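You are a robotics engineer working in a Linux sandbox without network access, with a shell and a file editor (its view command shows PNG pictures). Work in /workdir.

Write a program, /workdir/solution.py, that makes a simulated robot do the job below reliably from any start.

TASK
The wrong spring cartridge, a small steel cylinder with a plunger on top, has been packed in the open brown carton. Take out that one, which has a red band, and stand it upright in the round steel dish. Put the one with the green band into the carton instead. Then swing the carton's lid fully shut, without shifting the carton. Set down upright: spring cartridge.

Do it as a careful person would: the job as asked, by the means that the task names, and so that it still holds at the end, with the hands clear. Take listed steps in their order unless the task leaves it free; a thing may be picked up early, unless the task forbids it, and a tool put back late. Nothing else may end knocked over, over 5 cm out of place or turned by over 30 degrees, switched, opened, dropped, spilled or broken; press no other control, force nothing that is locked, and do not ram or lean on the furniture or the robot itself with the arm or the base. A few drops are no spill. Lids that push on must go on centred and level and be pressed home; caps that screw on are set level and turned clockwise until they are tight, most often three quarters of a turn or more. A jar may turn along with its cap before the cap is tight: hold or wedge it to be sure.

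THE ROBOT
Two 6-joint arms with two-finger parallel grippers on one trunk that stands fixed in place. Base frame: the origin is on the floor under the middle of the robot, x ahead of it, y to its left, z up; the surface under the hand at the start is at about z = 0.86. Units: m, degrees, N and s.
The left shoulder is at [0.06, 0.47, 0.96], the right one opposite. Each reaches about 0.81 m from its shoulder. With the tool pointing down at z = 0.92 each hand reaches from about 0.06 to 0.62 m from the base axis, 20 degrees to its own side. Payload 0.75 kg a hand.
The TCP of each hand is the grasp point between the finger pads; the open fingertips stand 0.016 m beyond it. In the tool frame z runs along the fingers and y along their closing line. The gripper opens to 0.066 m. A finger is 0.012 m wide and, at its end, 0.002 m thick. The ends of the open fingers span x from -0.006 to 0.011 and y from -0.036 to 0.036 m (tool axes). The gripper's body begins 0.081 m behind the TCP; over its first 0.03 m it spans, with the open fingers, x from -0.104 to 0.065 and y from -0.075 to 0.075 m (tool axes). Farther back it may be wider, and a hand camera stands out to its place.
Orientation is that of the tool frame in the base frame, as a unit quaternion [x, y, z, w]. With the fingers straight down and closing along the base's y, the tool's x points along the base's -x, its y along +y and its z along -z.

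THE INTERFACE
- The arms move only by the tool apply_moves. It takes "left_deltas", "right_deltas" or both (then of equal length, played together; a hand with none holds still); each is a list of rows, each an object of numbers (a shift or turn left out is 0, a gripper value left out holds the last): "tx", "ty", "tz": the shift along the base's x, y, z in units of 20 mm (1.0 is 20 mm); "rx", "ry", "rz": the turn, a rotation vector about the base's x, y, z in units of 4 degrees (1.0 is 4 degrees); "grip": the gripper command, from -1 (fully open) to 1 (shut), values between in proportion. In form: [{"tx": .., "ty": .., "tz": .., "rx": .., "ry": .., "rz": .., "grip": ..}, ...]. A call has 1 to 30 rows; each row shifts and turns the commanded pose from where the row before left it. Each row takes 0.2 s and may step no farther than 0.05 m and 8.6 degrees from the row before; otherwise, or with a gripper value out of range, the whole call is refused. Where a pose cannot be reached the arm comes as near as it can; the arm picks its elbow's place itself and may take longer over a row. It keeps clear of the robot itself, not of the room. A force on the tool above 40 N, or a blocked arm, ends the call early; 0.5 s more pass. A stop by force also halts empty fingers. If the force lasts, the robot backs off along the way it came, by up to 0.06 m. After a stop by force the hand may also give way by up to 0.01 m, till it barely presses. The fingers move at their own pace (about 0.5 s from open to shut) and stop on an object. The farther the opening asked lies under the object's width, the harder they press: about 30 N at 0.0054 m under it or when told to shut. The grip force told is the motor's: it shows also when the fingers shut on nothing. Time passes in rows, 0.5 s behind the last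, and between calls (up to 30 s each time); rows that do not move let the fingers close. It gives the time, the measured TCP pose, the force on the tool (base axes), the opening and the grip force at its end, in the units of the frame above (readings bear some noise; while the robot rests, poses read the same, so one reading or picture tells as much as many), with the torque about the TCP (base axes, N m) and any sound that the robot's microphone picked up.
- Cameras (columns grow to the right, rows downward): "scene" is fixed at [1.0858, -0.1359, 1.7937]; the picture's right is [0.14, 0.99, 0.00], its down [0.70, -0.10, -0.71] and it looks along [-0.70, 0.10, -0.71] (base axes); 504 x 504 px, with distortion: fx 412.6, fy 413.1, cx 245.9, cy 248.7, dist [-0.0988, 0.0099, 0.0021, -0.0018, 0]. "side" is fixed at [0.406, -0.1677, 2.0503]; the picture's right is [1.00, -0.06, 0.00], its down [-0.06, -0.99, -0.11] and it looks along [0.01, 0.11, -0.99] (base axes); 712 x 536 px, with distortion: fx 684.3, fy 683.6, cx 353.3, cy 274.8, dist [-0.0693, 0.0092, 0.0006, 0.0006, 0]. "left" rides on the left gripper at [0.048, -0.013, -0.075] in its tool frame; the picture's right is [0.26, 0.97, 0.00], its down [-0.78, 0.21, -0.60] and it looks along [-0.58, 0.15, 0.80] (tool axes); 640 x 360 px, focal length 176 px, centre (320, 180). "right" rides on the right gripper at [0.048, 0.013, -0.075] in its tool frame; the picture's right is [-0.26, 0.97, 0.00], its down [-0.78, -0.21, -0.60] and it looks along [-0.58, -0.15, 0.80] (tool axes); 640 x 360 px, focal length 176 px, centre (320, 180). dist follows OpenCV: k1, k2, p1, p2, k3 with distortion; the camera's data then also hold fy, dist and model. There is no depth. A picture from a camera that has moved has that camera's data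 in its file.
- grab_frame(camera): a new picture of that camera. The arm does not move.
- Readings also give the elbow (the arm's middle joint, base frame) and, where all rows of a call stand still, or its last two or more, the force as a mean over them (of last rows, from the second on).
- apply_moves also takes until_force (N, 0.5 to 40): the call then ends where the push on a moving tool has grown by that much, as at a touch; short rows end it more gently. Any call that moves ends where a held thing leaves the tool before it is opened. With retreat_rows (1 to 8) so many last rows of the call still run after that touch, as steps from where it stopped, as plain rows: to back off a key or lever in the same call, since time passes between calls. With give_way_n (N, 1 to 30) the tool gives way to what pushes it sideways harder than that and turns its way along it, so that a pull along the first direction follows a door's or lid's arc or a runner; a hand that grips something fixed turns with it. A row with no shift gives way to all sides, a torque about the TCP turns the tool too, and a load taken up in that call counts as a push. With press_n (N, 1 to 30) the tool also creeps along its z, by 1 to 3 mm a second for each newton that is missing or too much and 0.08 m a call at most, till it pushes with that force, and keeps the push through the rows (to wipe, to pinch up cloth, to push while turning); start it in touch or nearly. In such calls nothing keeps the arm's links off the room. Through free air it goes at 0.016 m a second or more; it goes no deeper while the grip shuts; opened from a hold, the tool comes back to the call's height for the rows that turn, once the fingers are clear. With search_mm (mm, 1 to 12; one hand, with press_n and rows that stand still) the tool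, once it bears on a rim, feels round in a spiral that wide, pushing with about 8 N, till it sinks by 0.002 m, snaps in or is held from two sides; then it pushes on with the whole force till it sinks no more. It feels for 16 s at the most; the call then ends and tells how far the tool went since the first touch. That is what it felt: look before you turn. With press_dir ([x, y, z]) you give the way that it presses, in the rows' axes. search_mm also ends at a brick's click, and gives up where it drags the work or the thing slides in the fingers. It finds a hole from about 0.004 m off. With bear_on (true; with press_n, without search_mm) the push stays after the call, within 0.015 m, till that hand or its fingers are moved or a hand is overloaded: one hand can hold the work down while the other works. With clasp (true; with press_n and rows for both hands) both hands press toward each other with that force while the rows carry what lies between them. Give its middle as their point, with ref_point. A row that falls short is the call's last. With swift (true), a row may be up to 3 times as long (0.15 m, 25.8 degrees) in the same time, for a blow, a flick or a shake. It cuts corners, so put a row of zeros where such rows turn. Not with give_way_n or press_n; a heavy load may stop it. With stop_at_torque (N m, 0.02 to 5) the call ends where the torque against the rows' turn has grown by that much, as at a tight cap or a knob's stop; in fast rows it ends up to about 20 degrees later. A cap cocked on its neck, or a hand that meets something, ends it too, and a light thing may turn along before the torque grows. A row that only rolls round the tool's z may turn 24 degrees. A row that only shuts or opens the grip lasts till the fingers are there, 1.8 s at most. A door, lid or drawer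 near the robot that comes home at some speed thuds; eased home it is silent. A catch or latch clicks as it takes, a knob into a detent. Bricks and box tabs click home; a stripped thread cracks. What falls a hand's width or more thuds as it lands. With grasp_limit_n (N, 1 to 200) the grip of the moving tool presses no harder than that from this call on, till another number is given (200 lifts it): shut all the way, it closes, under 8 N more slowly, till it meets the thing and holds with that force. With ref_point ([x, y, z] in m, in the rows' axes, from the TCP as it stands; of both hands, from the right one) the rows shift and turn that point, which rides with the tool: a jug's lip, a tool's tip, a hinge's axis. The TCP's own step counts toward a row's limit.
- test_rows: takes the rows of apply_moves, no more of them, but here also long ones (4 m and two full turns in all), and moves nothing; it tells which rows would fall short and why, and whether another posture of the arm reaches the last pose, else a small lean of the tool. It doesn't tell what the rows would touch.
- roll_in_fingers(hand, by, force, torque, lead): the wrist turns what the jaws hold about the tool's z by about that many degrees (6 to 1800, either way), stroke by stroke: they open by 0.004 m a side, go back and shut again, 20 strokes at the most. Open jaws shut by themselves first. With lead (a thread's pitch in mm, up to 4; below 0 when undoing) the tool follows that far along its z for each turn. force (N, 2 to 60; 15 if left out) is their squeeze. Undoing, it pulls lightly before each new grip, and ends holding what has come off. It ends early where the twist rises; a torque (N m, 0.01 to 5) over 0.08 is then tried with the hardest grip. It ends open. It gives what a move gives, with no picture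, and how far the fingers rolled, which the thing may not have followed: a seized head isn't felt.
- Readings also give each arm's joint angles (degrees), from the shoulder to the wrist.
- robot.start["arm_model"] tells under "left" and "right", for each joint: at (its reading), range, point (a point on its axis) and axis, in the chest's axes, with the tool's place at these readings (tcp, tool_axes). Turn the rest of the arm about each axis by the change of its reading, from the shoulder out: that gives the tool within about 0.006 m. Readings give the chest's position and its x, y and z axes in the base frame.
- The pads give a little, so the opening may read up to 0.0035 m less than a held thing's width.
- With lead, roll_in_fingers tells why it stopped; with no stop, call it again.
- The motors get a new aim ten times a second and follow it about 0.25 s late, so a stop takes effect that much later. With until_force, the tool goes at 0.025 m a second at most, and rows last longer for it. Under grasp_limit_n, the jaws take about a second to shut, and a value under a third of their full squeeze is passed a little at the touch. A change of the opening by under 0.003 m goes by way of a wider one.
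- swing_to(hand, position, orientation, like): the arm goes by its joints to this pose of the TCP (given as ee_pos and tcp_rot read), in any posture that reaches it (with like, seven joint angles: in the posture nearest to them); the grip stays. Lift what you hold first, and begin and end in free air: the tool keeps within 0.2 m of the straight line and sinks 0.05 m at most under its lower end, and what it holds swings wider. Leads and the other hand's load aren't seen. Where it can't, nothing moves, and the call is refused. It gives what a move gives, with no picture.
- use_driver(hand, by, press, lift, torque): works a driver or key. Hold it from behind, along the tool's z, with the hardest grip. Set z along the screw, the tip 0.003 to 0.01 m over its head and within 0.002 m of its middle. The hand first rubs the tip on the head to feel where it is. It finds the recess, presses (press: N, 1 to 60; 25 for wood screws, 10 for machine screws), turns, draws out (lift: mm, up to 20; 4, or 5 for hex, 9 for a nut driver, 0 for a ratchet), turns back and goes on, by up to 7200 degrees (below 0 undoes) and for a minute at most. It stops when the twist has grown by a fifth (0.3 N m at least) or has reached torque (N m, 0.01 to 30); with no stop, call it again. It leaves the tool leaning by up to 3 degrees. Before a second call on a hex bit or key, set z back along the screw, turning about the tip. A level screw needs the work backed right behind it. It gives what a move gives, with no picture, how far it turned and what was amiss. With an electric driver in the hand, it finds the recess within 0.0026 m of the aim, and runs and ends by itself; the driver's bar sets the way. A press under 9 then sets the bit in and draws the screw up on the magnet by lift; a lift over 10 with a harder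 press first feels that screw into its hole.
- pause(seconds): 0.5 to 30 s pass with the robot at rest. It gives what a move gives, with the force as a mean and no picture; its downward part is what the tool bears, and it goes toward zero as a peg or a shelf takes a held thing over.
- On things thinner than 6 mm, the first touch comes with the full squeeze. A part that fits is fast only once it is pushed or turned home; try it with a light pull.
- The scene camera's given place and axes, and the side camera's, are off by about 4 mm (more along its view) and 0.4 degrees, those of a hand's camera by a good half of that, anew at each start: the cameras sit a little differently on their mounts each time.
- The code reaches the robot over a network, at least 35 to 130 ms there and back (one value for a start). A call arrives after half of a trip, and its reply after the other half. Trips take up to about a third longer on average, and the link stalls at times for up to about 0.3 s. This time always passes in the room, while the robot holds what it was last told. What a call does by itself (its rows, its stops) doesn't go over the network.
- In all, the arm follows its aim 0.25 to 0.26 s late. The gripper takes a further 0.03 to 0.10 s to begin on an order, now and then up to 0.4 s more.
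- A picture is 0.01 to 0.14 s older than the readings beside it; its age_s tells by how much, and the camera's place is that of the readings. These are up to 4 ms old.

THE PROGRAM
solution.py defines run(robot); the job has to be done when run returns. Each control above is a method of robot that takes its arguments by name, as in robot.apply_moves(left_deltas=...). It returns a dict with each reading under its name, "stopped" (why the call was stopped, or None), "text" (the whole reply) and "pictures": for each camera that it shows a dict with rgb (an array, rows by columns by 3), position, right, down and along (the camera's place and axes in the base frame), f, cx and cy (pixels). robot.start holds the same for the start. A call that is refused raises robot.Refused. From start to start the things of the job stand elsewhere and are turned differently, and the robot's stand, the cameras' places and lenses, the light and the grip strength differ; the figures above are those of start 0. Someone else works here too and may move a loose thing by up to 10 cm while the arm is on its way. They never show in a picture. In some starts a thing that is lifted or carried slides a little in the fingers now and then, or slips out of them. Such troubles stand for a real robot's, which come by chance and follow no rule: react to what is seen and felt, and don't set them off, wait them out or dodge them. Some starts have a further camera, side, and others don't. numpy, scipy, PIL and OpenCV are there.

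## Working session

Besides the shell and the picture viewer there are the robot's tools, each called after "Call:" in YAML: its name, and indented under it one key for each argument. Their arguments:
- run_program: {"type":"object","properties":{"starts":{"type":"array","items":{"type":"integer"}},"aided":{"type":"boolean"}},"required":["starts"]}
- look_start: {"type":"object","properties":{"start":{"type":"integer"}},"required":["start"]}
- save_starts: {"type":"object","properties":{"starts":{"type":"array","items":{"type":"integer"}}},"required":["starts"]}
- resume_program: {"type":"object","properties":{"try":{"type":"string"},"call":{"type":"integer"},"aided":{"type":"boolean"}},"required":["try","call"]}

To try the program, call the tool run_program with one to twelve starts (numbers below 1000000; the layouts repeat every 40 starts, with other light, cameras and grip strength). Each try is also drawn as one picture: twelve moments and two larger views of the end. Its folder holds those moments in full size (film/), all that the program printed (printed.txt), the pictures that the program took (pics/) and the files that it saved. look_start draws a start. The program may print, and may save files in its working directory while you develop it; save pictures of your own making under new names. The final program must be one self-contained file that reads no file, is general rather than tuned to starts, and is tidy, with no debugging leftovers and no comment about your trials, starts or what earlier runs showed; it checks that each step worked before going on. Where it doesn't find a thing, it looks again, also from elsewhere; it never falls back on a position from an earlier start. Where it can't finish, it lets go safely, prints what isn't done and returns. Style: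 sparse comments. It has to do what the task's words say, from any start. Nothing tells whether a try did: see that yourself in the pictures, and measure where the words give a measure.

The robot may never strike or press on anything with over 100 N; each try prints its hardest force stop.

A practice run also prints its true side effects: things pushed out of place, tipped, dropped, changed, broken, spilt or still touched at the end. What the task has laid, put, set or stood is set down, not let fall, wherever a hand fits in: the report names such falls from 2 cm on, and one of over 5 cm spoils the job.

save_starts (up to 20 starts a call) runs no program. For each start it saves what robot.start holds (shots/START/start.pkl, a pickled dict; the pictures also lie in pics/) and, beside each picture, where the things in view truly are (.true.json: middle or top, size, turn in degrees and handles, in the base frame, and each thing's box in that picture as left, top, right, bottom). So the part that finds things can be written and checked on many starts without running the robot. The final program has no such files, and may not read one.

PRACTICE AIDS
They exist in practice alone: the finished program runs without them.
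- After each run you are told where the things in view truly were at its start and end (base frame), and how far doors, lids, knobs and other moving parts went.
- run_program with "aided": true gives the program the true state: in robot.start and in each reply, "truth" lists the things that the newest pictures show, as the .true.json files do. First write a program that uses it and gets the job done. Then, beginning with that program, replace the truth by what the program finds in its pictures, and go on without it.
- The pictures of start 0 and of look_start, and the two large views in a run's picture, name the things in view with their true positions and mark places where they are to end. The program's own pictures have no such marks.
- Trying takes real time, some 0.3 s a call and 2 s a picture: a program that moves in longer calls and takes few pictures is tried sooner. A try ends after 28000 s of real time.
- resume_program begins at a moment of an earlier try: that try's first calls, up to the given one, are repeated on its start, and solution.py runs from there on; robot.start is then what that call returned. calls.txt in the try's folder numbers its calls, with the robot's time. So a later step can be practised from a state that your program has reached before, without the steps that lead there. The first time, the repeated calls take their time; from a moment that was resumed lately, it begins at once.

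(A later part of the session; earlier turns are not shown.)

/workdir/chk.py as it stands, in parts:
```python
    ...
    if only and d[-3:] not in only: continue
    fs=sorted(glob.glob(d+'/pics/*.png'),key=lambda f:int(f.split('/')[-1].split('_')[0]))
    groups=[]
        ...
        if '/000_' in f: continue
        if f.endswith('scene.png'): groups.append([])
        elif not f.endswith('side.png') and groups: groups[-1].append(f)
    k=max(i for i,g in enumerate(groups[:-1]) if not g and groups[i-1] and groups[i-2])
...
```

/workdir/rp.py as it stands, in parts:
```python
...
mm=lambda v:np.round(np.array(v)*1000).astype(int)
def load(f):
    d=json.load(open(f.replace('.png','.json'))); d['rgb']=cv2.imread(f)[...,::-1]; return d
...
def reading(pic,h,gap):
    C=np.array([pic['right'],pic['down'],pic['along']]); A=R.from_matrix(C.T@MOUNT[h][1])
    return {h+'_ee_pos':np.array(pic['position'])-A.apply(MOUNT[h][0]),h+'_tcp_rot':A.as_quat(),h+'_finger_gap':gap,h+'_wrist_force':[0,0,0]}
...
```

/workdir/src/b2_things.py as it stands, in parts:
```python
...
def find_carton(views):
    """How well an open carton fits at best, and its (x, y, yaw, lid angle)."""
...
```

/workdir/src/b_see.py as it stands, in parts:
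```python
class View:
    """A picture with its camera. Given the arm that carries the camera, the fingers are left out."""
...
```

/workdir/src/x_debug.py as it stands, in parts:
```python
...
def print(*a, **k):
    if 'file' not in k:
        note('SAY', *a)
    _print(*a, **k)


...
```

View /workdir/v/a.png

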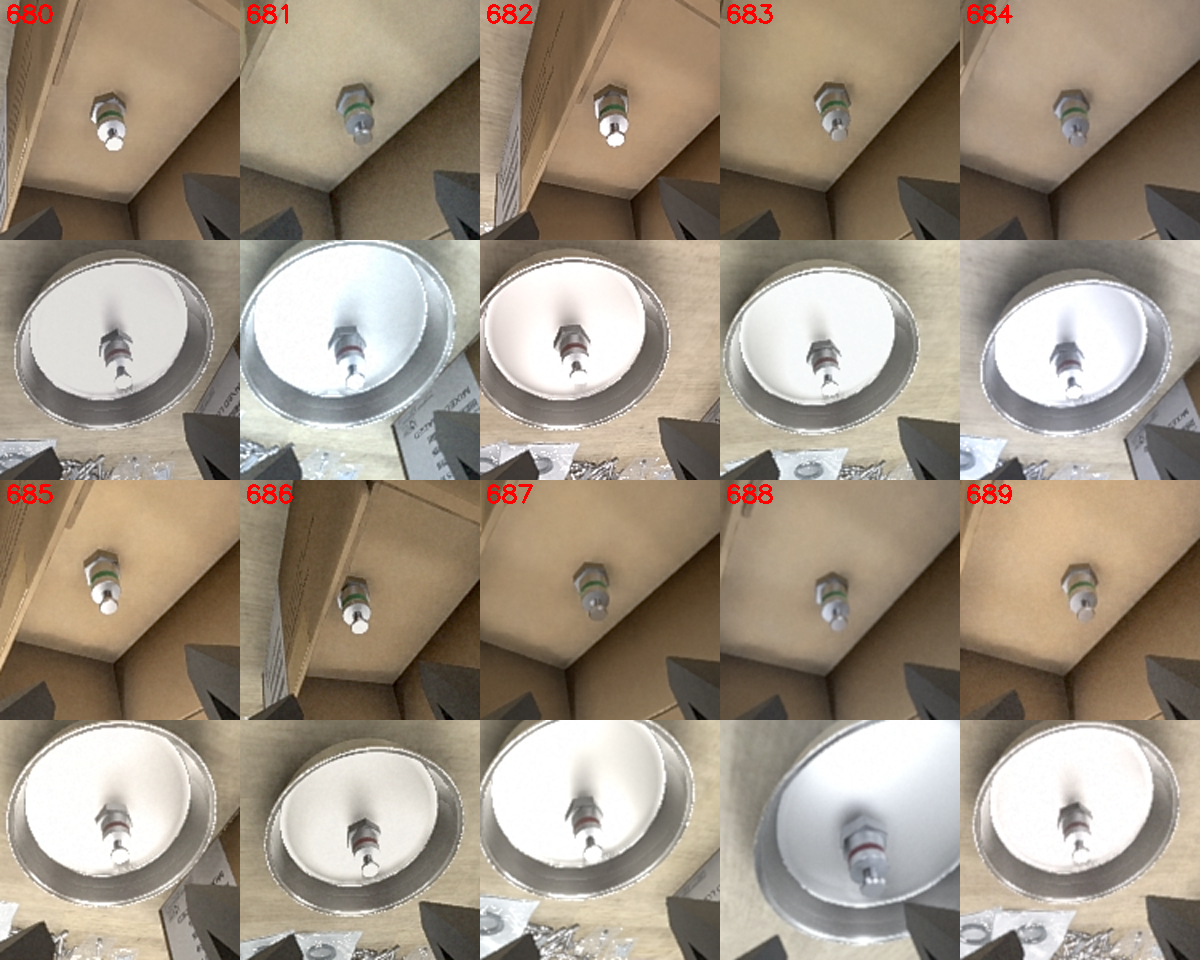

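View /workdir/v/b.png

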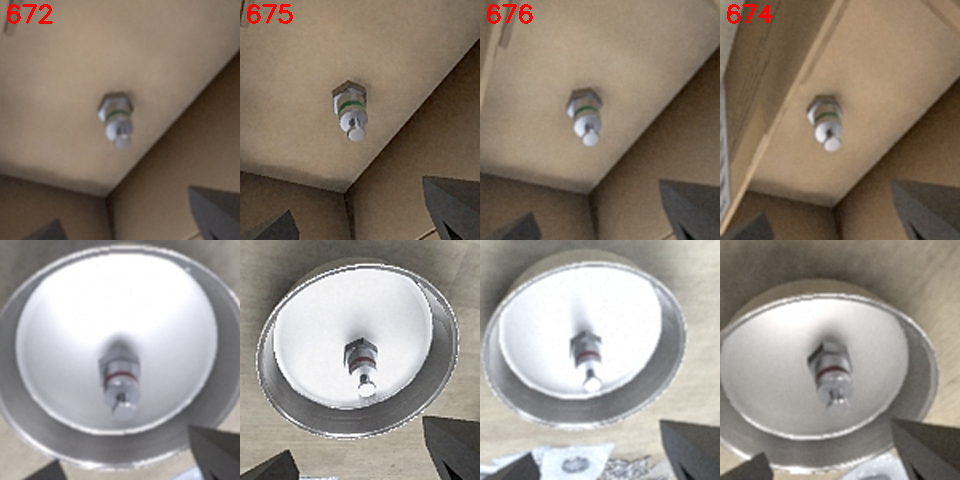

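```bash
cd /workdir && cat src/c_plan.py; grep -n -i "force\|passed" runs/052_start647/printed.txt | cut -c1-120 | head; head -c 1500 runs/052_start647/moves.txt
```

```text
def box_points(low, high, step=11):
    """Points along the edges of a box."""
    points = grid(*[np.linspace(a, b, int(np.ceil((b - a) / step)) + 1) for a, b in zip(low, high)])
    return points[((points == low) | (points == high)).sum(1) >= 2]


def hand_points(hand, gap):
    """Points on the gripper's rail, body, cameras and fingers, in its tool frame. The last eight are its tips."""
    parts = [box_points((-18, -75, -101), (18, 75, -75)),
             box_points((-38, -20, -135), (28, 20, -92), 22),
             box_points((-22, -30, -215), (22, 30, -135), 30),
             box_points((-8, -8, -8), (8, 8, 8), 16) @ turn('y', -36).T + (54, 13 if hand == 'right' else -13, -83),
             box_points((-21, -21, -13), (21, 21, 13), 14) @ turn('y', 25).T + (-83, 0, -117)]
    for z, low, high, thick in ((-58, -29, 26, 27), (-42, -26, 26, 25), (-28, -21, 21, 20), (-14, -15, 16, 14),
                                (1, -10, 12, 8), (16, -4, 8, 2)):
        parts.append([(x, side * (gap * 500 + y), z) for x in (low, high) for y in (0, thick) for side in (-1, 1)])
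    return np.vstack(parts) / 1000


def box_distance(*beyond):
    """Signed distance from a box, given how far beyond its faces the points lie along each axis."""
    outside = np.sqrt(sum(np.maximum(b, 0) ** 2 for b in beyond))
    return outside + np.minimum(np.maximum.reduce(beyond), 0)


def clearance(points, world):
    """Least distance of each set of points from the carton's walls and lid, the dish and the idle cartridge.

    Beyond the walls, as seen from a set's last point, all counts as solid, so that no set can straddle them.
    """
    x, y, z = np.moveaxis(carton_frame(points, world.carton).astype(np.float32), -1, 0)
    # Nothing is known of the bench far behind the lid, where tall things may stand.
    unknown = box_distance(0.09 - x, 0.17 - y, z - 0.3)
    x, y, z = np.abs(x), y - HY, z - HIGH
    cos, sin = float(np.cos(np.radians(world.carton[3]))), float(np.sin(np.radians(world.carton[3])))
    along, inward = z * sin - y * cos, -z * cos - y * sin
    outward = box_distance(x - HX, np.abs(y + HY) - HY) + CARD / 2
    flaps = np.abs(inward - 0.012) - 0.012
    radius = np.linalg.norm(points[..., :2] - world.dish, axis=-1)

    def sheet(offset, side, backing):
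        return np.abs(offset + backing * np.sign(side)) - backing - 0.7 * CARD

    lid = box_distance(x - HX, np.abs(along - LID / 2) - LID / 2, sheet(inward, inward.mean(-1, keepdims=True), 0.012))
    return np.minimum.reduce([
        unknown, box_distance(sheet(outward, outward[..., -1:], 1), z - CARD * (np.abs(x - HX) < 2 * CARD)),
        # A slight push near the hinge swings the lid far, so it is given a wider berth.
        np.minimum(lid, 1.4 * lid - 0.008),
        box_distance(x - 0.072, np.abs(along - 0.161) - CARD, flaps),
        box_distance(np.abs(x - 0.115) - CARD, np.abs(along - 0.085) - 0.068, flaps),
        box_distance(np.abs(radius - DISH_RADIUS + 0.006) - 0.006, z + HIGH - DISH_HIGH),
        *(np.linalg.norm(points - middle, axis=-1) - 0.024 for middle in world.bystanders())]).min(-1)


def posture(hand, position, axes):
    """How far the arm stays inside its reach and its joints' ranges (10 degrees count as 0.01), and its forearm."""
    z = axes[..., 2]
    wrist = position - WRIST * z - SHOULDER[hand]
    span = np.linalg.norm(wrist, axis=-1, keepdims=True)
    out = unit(wrist * (1, 1, 0))
    bend = (UPPER_ARM ** 2 + span ** 2 - FOREARM ** 2) / (2 * UPPER_ARM * span)
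    rise = np.arcsin(wrist[..., 2:] / span) + np.arccos(np.clip(bend, -1, 1))
    forearm = unit(wrist - UPPER_ARM * (np.cos(rise) * out + np.sin(rise) * UP))
    hinge = unit(np.cross(forearm, z))
    pitch, roll, twist = (np.degrees(np.arccos(np.clip((a * b).sum(-1), -1, 1)))
                          for a, b in ((forearm, z), (hinge, axes[..., 1]), (hinge, np.cross(UP, out))))
    bracket = 0.083 * z - 0.085 * axes[..., 0]
    to_forearm = np.linalg.norm(bracket - np.minimum((bracket * forearm).sum(-1, keepdims=True), 0) * forearm, axis=-1)
    margin = np.minimum.reduce([0.594 - span[..., 0], span[..., 0] - 0.2, to_forearm - 0.065,
                                (119 - pitch) / 1000, (pitch - 15) / 1000, (164 - roll) / 1000, (78 - twist) / 1000])
    return margin, (SHOULDER[hand] + wrist)[:, None] - np.arange(0, 0.25, 0.03)[:, None] * forearm[:, None]


def rate(arm, poses, world, gap=OPEN, enough=ROOM):
    """The room round the hand, its load and the forearm at each pose, up to enough. Out of reach rates below zero."""
    axes = tool_axes(poses[:, 3:])
    margin, forearm = posture(arm.hand, poses[:, :3] - arm.shift, arm.twist.T @ axes)
    rating = np.where(margin < 0, 5 * margin - 0.03, 0.1 * np.minimum(margin - 0.01, 0))
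    near = margin > -0.005
    frames, origins = axes[near].transpose(0, 2, 1), poses[near, None, :3]
    cloud = hand_points(arm.hand, gap) @ frames + origins
    height = (cloud[..., 2] - TABLE - DISH_FLOOR * (np.linalg.norm(cloud[..., :2] - world.dish, axis=-1) < DISH_INNER)
              - CARD * (np.abs(carton_frame(origins, world.carton)[..., :2]) < (HX, HY)).all(-1))
    room = [clearance(cloud, world), clearance(forearm[near], world) - 0.03,
            height[:, :-8].min(1) + 0.005, 5 * height[:, -8:].min(1)]
    if arm.load is not None:
        room.append(clearance(np.array([arm.load.middle - 0.008 * arm.load.axis]) @ frames + origins, world) - 0.017)
    rating[near] += np.minimum(np.minimum.reduce(room), enough)
    return rating


def bearing(hand, point):
    x, y, _ = point - SHOULDER[hand]
    return np.degrees(np.arctan2(y, x))


def farthest_shoulder(points):
    return np.maximum(*(np.linalg.norm(points - shoulder, axis=-1) for shoulder in SHOULDER.values()))


def trials(arm, spots, leans=LEANS, tilts=(0,)):
    """Poses at these spots, at all yaws that the wrist allows."""
    yaws = np.arange(-160, 161, 10)
    return np.vstack([grid(*spot[:, None], bearing(arm.hand, spot) + yaws, leans, tilts) for spot in spots])


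def anchored(rows, anchor):
    """The hand's poses that bring the anchor (a point in its tool frame) to each row's place."""
    return np.c_[rows[:, :3] - tool_axes(rows[:, 3:]) @ anchor, rows[:, 3:]]


def strain(arm, pose):
    """A cost of stretching the arm, as its joints' friction then reads as a force that can stop it."""
    span = np.linalg.norm(pose[..., :3] - WRIST * tool_axes(pose[..., 3:])[..., 2] - SHOULDER[arm.hand], axis=-1)
    return (0.25 if arm.strained else 0.12) * np.maximum(span - 0.55, 0)


def roomiest(arm, world, rows, anchor, cost, spread=None, gap=OPEN):
    """The rating and the pose of the hand that is best at these trial poses of the anchor, or within spread of them."""
    def score(rows):
        scores = -cost(rows) - 1e-5 * np.abs(rows[:, 3] - arm.pose[3])
        worth = scores >= scores.max() - 2 * ROOM
        poses = anchored(rows[worth], anchor)
        room = rate(arm, poses, world, gap)
        shunned = sum((np.abs(poses - pose) < (0.03, 0.03, 0.01, 15, 10, 10)).all(1) for pose in world.shunned)
        scores[worth] += room + 2 * np.minimum(room - TIGHT, 0) - 0.003 * shunned - strain(arm, poses)
        return np.where(worth, scores, -np.inf)

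    scores = score(rows)
    found = [(scores.max(), rows[np.argmax(scores)])]
    if spread is not None:
        found = [climb(score, rows[i], spread, 6, 80)[::-1] for i in peaks(rows[:, 3:], scores, 3, 25)]
    rating, row = max(found, key=first)
    pose = anchored(row[None], anchor)[0]
    return rating + strain(arm, pose), pose


def stance(axis):
    """The lean at which a cartridge stands upright that is held with this axis (tool frame)."""
    return np.degrees(np.arctan2(-axis[..., 0], -axis[..., 2]))


def way_out(arm, pose, world):
    """Poses from this one up to where even a load that has slid down clears the carton, each as roomy as it can be."""
    path = [pose]
    while path[-1][2] < TABLE + HIGH + (0.05 if arm.load is None else 0.075):
        last = path[-1]
        # A load near the bench's edge is drawn in over the bench.
        inward = 0.025 * (arm.load is not None and len(path) > 1 and last[0] < world.carton[0] - HX)
        plain = last + (inward, 0, LEVEL, 0, 0, 0)
        if rate(arm, plain[None], world)[0] > ROOM - 1e-4:
            path.append(plain)
            continue
        sideways = (0,) if len(path) < 3 else (-0.005, 0, 0.005)
        steps = grid((-0.012, -0.006, -0.003, 0, 0.003, 0.006, 0.012), sideways, (LEVEL,),
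                     (-5, 0, 5), (-3, 0, 3), (-2, 0, 2))
        effort = np.abs(steps) @ (0.04, 0.06, 0, 4e-5, 1.6e-4, 1.6e-4)
        steps[:, :3] = steps[:, :3] @ turn('z', last[3]).T
        path.append((last + steps)[np.argmax(rate(arm, last + steps, world) - effort)])


def between(corners):
    """Poses in short steps along the straight lines through the corners."""
    path = [corners[0]]
    for a, b in zip(corners, corners[1:]):
        count = int(max(np.linalg.norm((b - a)[:3]) / 0.03, np.linalg.norm((b - a)[3:]) / 7))
        path.extend(np.linspace(a, b, count + 2)[1:])


def route(arm, goal, world):
    """A clear way from the arm's pose to the goal: straight, or else round by the best pose between them."""
    start, gap = arm.pose, arm.gap + 0.003
    enough = rate(arm, np.array([start, goal]), world, gap).min() - 0.003
    middle, shares = (start + goal) / 2, np.linspace(0, 1, 13)[1:, None, None]

    def score(vias):
        poses = np.concatenate([end + shares * (vias - end) for end in (start, goal)])
        rooms = rate(arm, poses.reshape(-1, 6), world, gap, 2 * ROOM).reshape(len(poses), -1)
        detour = np.abs(vias - middle) @ (0.02, 0.02, 0.02, 5e-5, 5e-5, 3e-4)
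        return rooms.min(0) + rooms.mean(0) - detour - np.maximum(min(start[2], goal[2]) - vias[:, 2], 0)

    ways = []
    for spread in (0, 1, 2.5):
        path = between([start, goal])
        if spread:
            scatter = spread * np.array((0.05, 0.05, 0.04, 15, 12, 3))
            via = climb(score, middle + (0, 0, 0.03, 0, 0, 0), scatter, 6, 64)[0]
            path = between([start, via, via, goal])
        ways.append((rate(arm, path, world, gap).min(), path))
        if ways[-1][0] > enough:
            break
    room, path = max(ways, key=first)
    if room < min(enough, 0.01):
        raise Setback('there is no clear way')
    return path


1:Trying again: stopped in row 2 (right hand): the force on the tool passed its limit at 40 N (the readings are from aft
2:Trying again: stopped in row 3 (right hand): the force on the tool passed its limit at 40 N (the readings are from aft
3:Trying again: stopped in row 3 (right hand): the force on the tool passed its limit at 40 N (the readings are from aft
4:Trying again: stopped in row 3 (right hand): the force on the tool passed its limit at 40 N (the readings are from aft
5:Trying again: stopped in row 2 (right hand): the force on the tool passed its limit at 40 N (the readings are from aft
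6:Trying again: stopped in row 3 (right hand): the force on the tool passed its limit at 40 N (the readings are from aft
7:Trying again: stopped in row 4 (right hand): the force on the tool passed its limit at 40 N (the readings are from aft
8:Trying again: stopped in row 2 (right hand): the force on the tool passed its limit at 40 N (the readings are from aft
3 8.1 right 18 [ 385  -17 1015] 0.0661 0.2 [-9.4, -12.8, -3.3] [54.3, 19.4, 0.0, 77.9, -0.1, 51.2, 0.2] None {'parts': [([450, 51, 876], 0), ([315, -242, 873], 0)], 'dish': [453, -201], 'carton': [450, 50, 0.0], 'lid': 110.1}
4 9.1 right 2 [ 388  -13 1023] 0.0661 0.0 [-10.5, -13.8, -4.1] [54.3, 19.8, 0.0, 75.8, 0.0, 52.4, -0.3] None {'parts': [([450, 51, 876], 0), ([315, -242, 873], 0)], 'dish': [453, -201], 'carton': [450, 50, 0.0], 'lid': 110.1}
6 15.4 right 12 [ 246 -298 1016] 0.0661 0.0 [7.7, 11.3, 4.3] [45.3, -41.5, 0.0, 139.6, -4.5, 48.2, -2.5] None {'parts': [([450, 51, 876], 0), ([315, -242, 873], 0)], 'dish': [453, -201], 'carton': [450, 50, 0.0], 'lid': 110.1}
8 19.1 right 12 [ 397  -19 1011] 0.0661 0.2 [-12.0, -17.7, -6.6] [54.2, 20.1, 0.0, 78.0, -3.4, 49.5, -4.6] None {'parts': [([450, 51, 876], 0), ([315, -242, 873], 0)], 'dish': [453, -201], 'carton': [450, 50, 0.0], 'lid': 110.1}
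9 20.1 right 2 [ 398  -15 1018] 0.0661 0.1 [-10.9, -17.4, -6.6] [54.4, 20.4, 0.0, 76.4, -3.7, 50.2, -4.3] None {'parts': [([450, 51, 876], 0), ([315, -242, 873], 0)], 'dish': [453, -201], 'carton': [450, 50, 0.0], 'lid': 110.1}
11 24.1 right 3 [ 398  -14 1018] 0.0461 0.0 [-11.4, -15.6, -5.4] [54.4, 20.5, 0.0, 76.1, -3.6, 50.4, -4.3] None {'parts': [([450, 51, 876], 0), ([315, -242, 873], 0)], 'dish': [453, -201], 'carton': [450, 50, 0.0], 'lid': 110.1}
12 25.8 right 3 [ 434   21 1008] 0.0461 0.0 [-17.0, -27.3, -9.5] [55.5, 39.1, 0.0, 44.7, -9.4, 71.6, -5.1] None {'parts': [([450, 51, 8
```

```bash
cd /workdir && sed -n 8,42p runs/052_start647/moves.txt | sed "s/'dish.*//; s/stopped in row/ROW/; s/(right hand): the force.*one\.\?//" | cut -c1-175; cat src/x_debug.py | head -60
```

```text
13 26.8 right 2 [ 435   21 1019] 0.0461 0.0 [-18.8, -28.6, -11.2] [55.7, 39.7, 0.0, 41.7, -10.0, 73.9, -5.2] None {'parts': [([450, 51, 876], 0), ([315, -242, 873], 0)], 
15 30.2 right 2 [ 433   28 1014] 0.0461 0.1 [8.9, 13.5, 7.9] [56.8, 39.7, 0.0, 43.2, -11.8, 71.4, -3.2] None {'parts': [([450, 51, 876], 0), ([315, -242, 873], 0)], 
16 31.1 right 2 [ 432   29 1025] 0.0461 0.1 [-15.2, -24.9, -10.6] [57.0, 39.8, 0.0, 41.2, -12.1, 72.8, -2.8] None {'parts': [([450, 51, 876], 0), ([315, -242, 873], 0)], 
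17 32.7 right 5 [440  44 973] 0.0461 0.0 [-13.7, -20.1, -2.9] [57.0, 44.3, 0.0, 42.6, -12.3, 67.4, -2.0] None {'parts': [([450, 51, 876], 0), ([315, -242, 873], 0)], 
19 34.7 right 2 [446  51 968] 0.0461 0.0 [-18.1, -31.3, -8.2] [57.0, 48.0, 0.0, 36.9, -12.4, 69.8, -2.7] None {'parts': [([450, 51, 876], 0), ([315, -242, 873], 0)], 
20 35.9 right 3 [448  54 956] 0.0461 0.0 [-5.3, -11.4, 0.6] [57.0, 49.2, 0.0, 36.9, -12.5, 68.6, -2.7] None {'parts': [([450, 51, 876], 0), ([315, -242, 873], 0)], 
21 37.0 right 3 [450  59 934] 0.0461 0.1 [-15.6, -25.2, -3.8] [57.1, 51.5, 0.0, 36.4, -12.7, 67.1, -2.2] None {'parts': [([450, 51, 876], 0), ([315, -242, 873], 0)], 
23 39.3 right 3 [454  66 924] 0.0461 0.1 [-19.1, -31.3, -5.0] [57.1, 55.3, 0.0, 31.1, -12.5, 68.8, -2.4] None {'parts': [([450, 51, 876], 0), ([315, -242, 873], 0)], 
24 40.5 right 3 [450  63 910] 0.0461 0.1 [-20.4, -30.0, -3.9] [56.7, 58.3, 0.0, 26.9, -10.2, 72.8, -9.1] None {'parts': [([450, 51, 876], 0), ([315, -242, 873], 0)], 
25 41.6 right 3 [448  53 889] 0.0461 0.0 [-4.1, -8.7, -1.0] [57.3, 57.9, 0.0, 31.2, -13.4, 72.2, -7.4] None {'parts': [([450, 51, 876], 0), ([315, -242, 873], 0)], 
26 42.6 right 2 [448  52 887] 0.0458 0.1 [19.6, 30.3, 6.2] [57.3, 57.2, 0.0, 32.9, -13.4, 71.1, -7.2] None {'parts': [([450, 51, 876], 0), ([315, -242, 873], 0)], 
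27 43.6 right 2 [447  52 888] 0.0458 0.0 [15.5, 20.8, 0.2] [57.4, 56.5, 0.0, 34.5, -13.8, 70.2, -6.0] None {'parts': [([450, 51, 876], 0), ([315, -242, 873], 0)], 
28 44.6 right 2 [445  51 888] 0.0458 0.1 [12.0, 18.5, -2.4] [57.4, 56.4, 0.0, 34.5, -13.6, 70.5, -6.9] None {'parts': [([450, 51, 876], 0), ([315, -242, 873], 0)], 
30 46.8 right 2 [442  53 887] 0.0461 0.1 [15.6, 25.9, 7.0] [57.4, 56.1, 0.0, 35.0, -12.3, 70.1, -8.1] ROW 2  {'parts': [([450, 51, 876], 0), ([315, -242, 873], 0)], 
31 48.2 right 3 [444  58 890] 0.0461 0.0 [-8.5, -11.7, -7.8] [55.9, 56.2, 0.0, 34.3, -6.8, 69.0, -15.4] None {'parts': [([450, 51, 876], 0), ([315, -242, 873], 0)], 
32 49.3 right 3 [445  58 893] 0.0461 0.0 [-13.6, -21.4, -4.0] [55.8, 55.7, 0.0, 34.6, -6.7, 68.6, -16.0] ROW 3  {'parts': [([450, 51, 876], 0), ([315, -242, 873], 0)], 
33 50.8 right 3 [445  61 889] 0.0461 0.0 [21.9, 33.1, 0.9] [55.8, 55.6, 0.0, 35.8, -6.1, 66.9, -11.4] None {'parts': [([450, 51, 876], 0), ([315, -242, 873], 0)], 
34 51.9 right 3 [445  62 904] 0.0461 0.2 [18.3, 27.8, 0.6] [55.7, 54.8, 0.0, 34.8, -5.8, 67.7, -11.3] None {'parts': [([450, 51, 876], 0), ([315, -242, 873], 0)], 
35 52.9 right 2 [446  62 906] 0.0461 0.0 [5.2, 8.0, -6.8] [55.6, 54.6, 0.0, 34.7, -5.7, 67.8, -11.5] None {'parts': [([450, 51, 876], 0), ([315, -242, 873], 0)], 
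36 54.1 right 3 [450  66 923] 0.0461 0.0 [7.6, 11.8, -3.9] [55.6, 53.3, 0.0, 34.8, -5.7, 66.4, -7.4] None {'parts': [([450, 51, 876], 0), ([315, -242, 873], 0)], 
37 55.3 right 3 [448  64 942] 0.0461 0.0 [20.4, 30.3, 2.2] [56.4, 48.2, 0.0, 42.1, -9.1, 60.9, 0.3] None {'parts': [([450, 51, 876], 0), ([315, -242, 873], 0)], 
38 56.3 right 2 [444  61 949] 0.0461 0.1 [-2.6, -3.8, -8.7] [56.4, 47.4, 0.0, 41.8, -8.4, 62.7, -0.3] None {'parts': [([450, 51, 876], 0), ([315, -242, 873], 0)], 
39 57.4 right 3 [442  59 966] 0.0461 0.1 [-1.4, -3.1, -9.4] [56.3, 46.5, 0.0, 40.2, -8.0, 65.2, -0.8] None {'parts': [([450, 51, 876], 0), ([315, -242, 873], 0)], 
40 58.6 right 3 [440  54 990] 0.0461 0.1 [19.9, 30.4, 4.0] [56.3, 43.6, 0.0, 41.4, -8.1, 65.7, -0.9] None {'parts': [([450, 51, 876], 0), ([315, -242, 873], 0)], 
41 60.0 right 4 [ 430   42 1006] 0.0461 0.1 [-2.4, -4.6, -9.1] [56.7, 41.8, 0.0, 40.9, -8.7, 70.7, -0.5] None {'parts': [([450, 51, 876], 0), ([315, -242, 873], 0)], 
42 61.3 right 3 [ 426   40 1032] 0.0461 0.0 [19.1, 31.1, 9.0] [56.6, 39.1, 0.0, 41.1, -7.6, 71.0, -2.0] None {'parts': [([450, 51, 876], 0), ([315, -242, 873], 0)], 
43 65.9 right 20 [ 306 -466 1166] 0.0461 0.0 [0.1, 1.0, -9.4] [4.6, -19.3, 0.0, 89.4, -4.7, 108.0, -2.9] None {'parts': [([450, 51, 876], 0), ([315, -242, 873], 0)], 
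46 72.5 right 18 [ 399  -16 1027] 0.0461 0.0 [-11.1, -16.8, -4.9] [53.6, 21.3, 0.0, 72.4, -1.2, 55.5, -6.1] None {'parts': [([450, 51, 876], 0), ([315, -242, 873], 0)], 
48 76.2 right 3 [ 399  -15 1028] 0.0461 0.1 [-9.0, -12.7, -2.5] [53.6, 21.4, 0.0, 72.2, -1.2, 55.4, -6.1] None {'parts': [([450, 51, 876], 0), ([315, -242, 873], 0)], 
49 78.0 right 4 [ 437   40 1025] 0.0461 0.0 [-16.0, -26.7, -10.5] [57.7, 39.4, 0.0, 43.2, -14.6, 67.7, -1.8] None {'parts': [([450, 51, 876], 0), ([315, -242, 873], 0)], 
51 80.5 right 2 [ 436   44 1028] 0.0461 0.2 [-5.1, -8.8, 1.0] [58.3, 39.8, 0.0, 42.5, -15.8, 67.3, 3.4] None {'parts': [([450, 51, 876], 0), ([315, -242, 873], 0)], 
52 82.1 right 5 [446  58 982] 0.0461 0.0 [-16.0, -25.4, -5.3] [58.2, 44.6, 0.0, 42.4, -16.3, 63.0, 4.3] None {'parts': [([450, 51, 876], 0), ([315, -242, 873], 0)], 
54 84.4 right 3 [449  61 965] 0.0461 0.2 [8.9, 15.7, 6.6] [57.6, 44.5, 0.0, 45.8, -15.0, 58.5, 4.4] None {'parts': [([450, 51, 876], 0), ([315, -242, 873], 0)], 
55 85.3 right 2 [449  61 953] 0.0461 0.0 [6.4, 12.9, 6.5] [57.6, 44.5, 0.0, 48.2, -15.3, 56.1, 4.7] None {'parts': [([450, 51, 876], 0), ([315, -242, 873], 0)], 
56 86.5 right 3 [452  63 943] 0.0461 0.1 [-10.4, -17.1, -0.1] [57.6, 45.9, 0.0, 47.7, -16.0, 55.2, 5.7] None {'parts': [([450, 51, 876], 0), ([315, -242, 873], 0)], 


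import pickle, traceback, time
_run = run
LOG, TRUTH, T = [], {}, [0.0]
np.set_printoptions(precision=1, suppress=True, linewidth=200)
_out, _calls = open('trace.txt', 'w'), open('moves.txt', 'w', buffering=1)


def note(*a):
    print('%6.1f' % T[0], *a, file=_out, flush=True)


def mm(v):
    return (np.asarray(v) * 1000).round().astype(int)


def aim_text(a):
    return {STAND: 'stand', LAY: 'lay', LAY_INSIDE: 'layin'}.get(a, a[0])


def pose_text(p):
    return f'{mm(p[:3])}{p[3:].round().astype(int)}'


class Spy:
    def __init__(self, robot):
        self._r, self.start, self.Refused, self.calls = robot, robot.start, robot.Refused, 0
        if 'left' not in robot.start['pictures']:
            self.start = dict(robot.start, pictures={c: robot.grab_frame(camera=c)['pictures'][c] for c in ('scene', 'side', 'left', 'right')})
        if NOSIDE:
            self.start = dict(self.start, pictures={c: p for c, p in self.start['pictures'].items() if c != 'side'})
        self.eat(robot.start)

    def eat(self, r):
        T[0] = r.get('t', T[0])
        if 'truth' in r:
            TRUTH['parts'] = [(mm(t['centre']).tolist(), t['tilt']) for t in r['truth'] if t['name'] == 'spring cartridge']
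            for t in r['truth']:
                if t['name'] == 'parts carton': TRUTH['carton'] = mm(t['centre'][:2]).tolist() + [t['yaw']]
                if t['name'] == 'dish': TRUTH['dish'] = mm(t['top'][:2]).tolist()
                if t['name'] == 'carton lid': TRUTH['lid'] = t['now']

    def __getattr__(self, name):
        def call(**k):
            r = getattr(self._r, name)(**k)
            self.calls += 1
            self.eat(r)
            if name == 'grab_frame':
                LOG.append(dict(t=T[0], call=self.calls, camera=k['camera'], picture=r['pictures'][k['camera']], truth=dict(TRUTH), fits=[]))
                note(f'#{len(LOG) - 1} call {self.calls}', k['camera'], TRUTH)
            else:
                h = 'left' if 'left_deltas' in k else 'right'
                print(self.calls, T[0], h, len(k.get(h + '_deltas', [])), mm(r[h + '_ee_pos']), r[h + '_finger_gap'], r[h + '_gripper_force'], r[h + '_wrist_force'], r[h + '_joint angles'], r.get('stopped'), TRUTH, file=_calls)
            if 'out of reach' in r.get('text', ''): note('!! short', re.search('can: (.*)', r['text'])[1][:60])
            heard = [l for l in r.get('text', '').split('\n') if 'heard' in l]
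            if r.get('stopped') or heard: note('   !!', r.get('stopped'), heard)
            return r
        return call
```

```bash
cd /workdir && cat > t_when.py <<'E'
from rp import *
import os
D=sys.argv[1]
fs=sorted(glob.glob(D+'/pics/*.png'),key=lambda f:int(f.split('/')[-1].split('_')[0]))
line=''
for f in fs:
    n=os.path.basename(f)
    if n.endswith('scene.png'):
        k=int(n.split('_')[0]); side=glob.glob(f'{D}/pics/{k+(k>0):03d}_side.png')
        fit,c=S.find_carton([S.View(load(g)) for g in [f]+side])
        print(line); line=f'{k} {fit:.2f} {mm(c[:2])} {c[2]:.1f} lid {c[3]:.0f}: '
    elif not n.endswith('side.png'):
        p=load(f); h=n[4:-4]; r=reading(p,h,0.046)
        line+=f' {n[:3]}{h[0]}{mm(r[h+"_ee_pos"])}'.replace('  ',' ')
print(line)
E
python t_when.py runs/056_start682; python t_when.py runs/056_start684
```

```text
0 0.67 [447 -51] 0.1 lid 108:  000l[ 300 470 1158] 000r[ 301 -470 1158]
1 0.70 [447 -51] 0.1 lid 110:  006r[ 388 -111 1023] 010r[ 347 -242 1028] 014r[ 393 -103 1033] 018r[ 442 -39 1019] 024r[438 -42 981] 028r[446 -38 940]
33 0.69 [447 -51] 0.1 lid 110:  038r[ 392 -99 1026] 042r[ 382 -15 1025] 051r[378 -12 988] 055r[376 -15 947] 061r[368  8 900] 066r[366 12 903] 083r[ 429 -337 1050] 087r[ 416 -326 996] 090r[ 420 -327 953] 092r[ 422 -332 930]
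106 0.68 [439 -52] -2.8 lid 110:  109r[ 344 -365 1024]
112 0.68 [439 -53] -2.8 lid 110:  115r[ 351 -239 1029] 120r[ 420 -170 1031] 124r[ 421 -187 986] 127r[ 427 -184 938] 131r[ 422 -181 891] 133r[ 422 -181 888] 147r[ 433 -69 1055] 152r[432 -65 979] 154r[436 -60 935] 161r[435 -61 910]
177 0.68 [439 -52] -2.7 lid 110:  181r[ 365 -109 1027]
184 0.68 [439 -53] -2.7 lid 110:  188r[ 349 -350 1041]
190 0.69 [439 -53] -2.8 lid 110: 
203 0.55 [438 -53] -2.9 lid 20:  205r[ 385 -210 1083]
228 0.54 [439 -54] -2.8 lid 20:  230r[ 384 -206 1085]

0 0.74 [446   4] -0.1 lid 108:  000l[ 302 469 1158] 000r[ 301 -471 1158]
1 0.74 [446   4] -0.1 lid 108:  005r[ 400 -62 1018] 008r[ 249 -191 1021] 011r[ 398 -65 1028] 019r[ 441  2 1018] 026r[449 -4 981] 031r[450 -5 934]
41 0.73 [446   4] -0.1 lid 108:  046r[ 396 -58 1028] 049r[ 247 -188 1018] 053r[ 484  -2 1010] 060r[ 516 -37 1024] 066r[527 -34 983] 075r[526 -31 951] 085r[527 -45 909] 091r[527 -51 908] 112r[ 441 -218 1057] 117r[ 442 -231 1015] 120r[ 442 -229 969] 122r[ 442 -228 938]
137 0.73 [450  -3] -2.5 lid 116:  140r[ 371 -273 1039]
143 0.73 [450  -3] -2.5 lid 116:  146r[ 251 -194 1023] 151r[ 292 -124 1024] 154r[ 291 -126 977] 156r[ 292 -124 934] 159r[ 293 -123 890] 163r[ 296 -122 890] 181r[ 426 -14 1059] 188r[439 21 976] 192r[450 20 940] 199r[453 14 908]
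219 0.73 [450  -3] -2.5 lid 116:  223r[ 399 -47 1030]
225 0.73 [450  -3] -2.4 lid 116:  228r[ 366 -276 1036]
230 0.73 [450  -3] -2.5 lid 116: 
242 0.41 [450  -5] -2.6 lid 48:  244r[ 401 -162 1080]
262 0.41 [451  -1] -1.6 lid 48:  264r[ 399 -168 1075]
```

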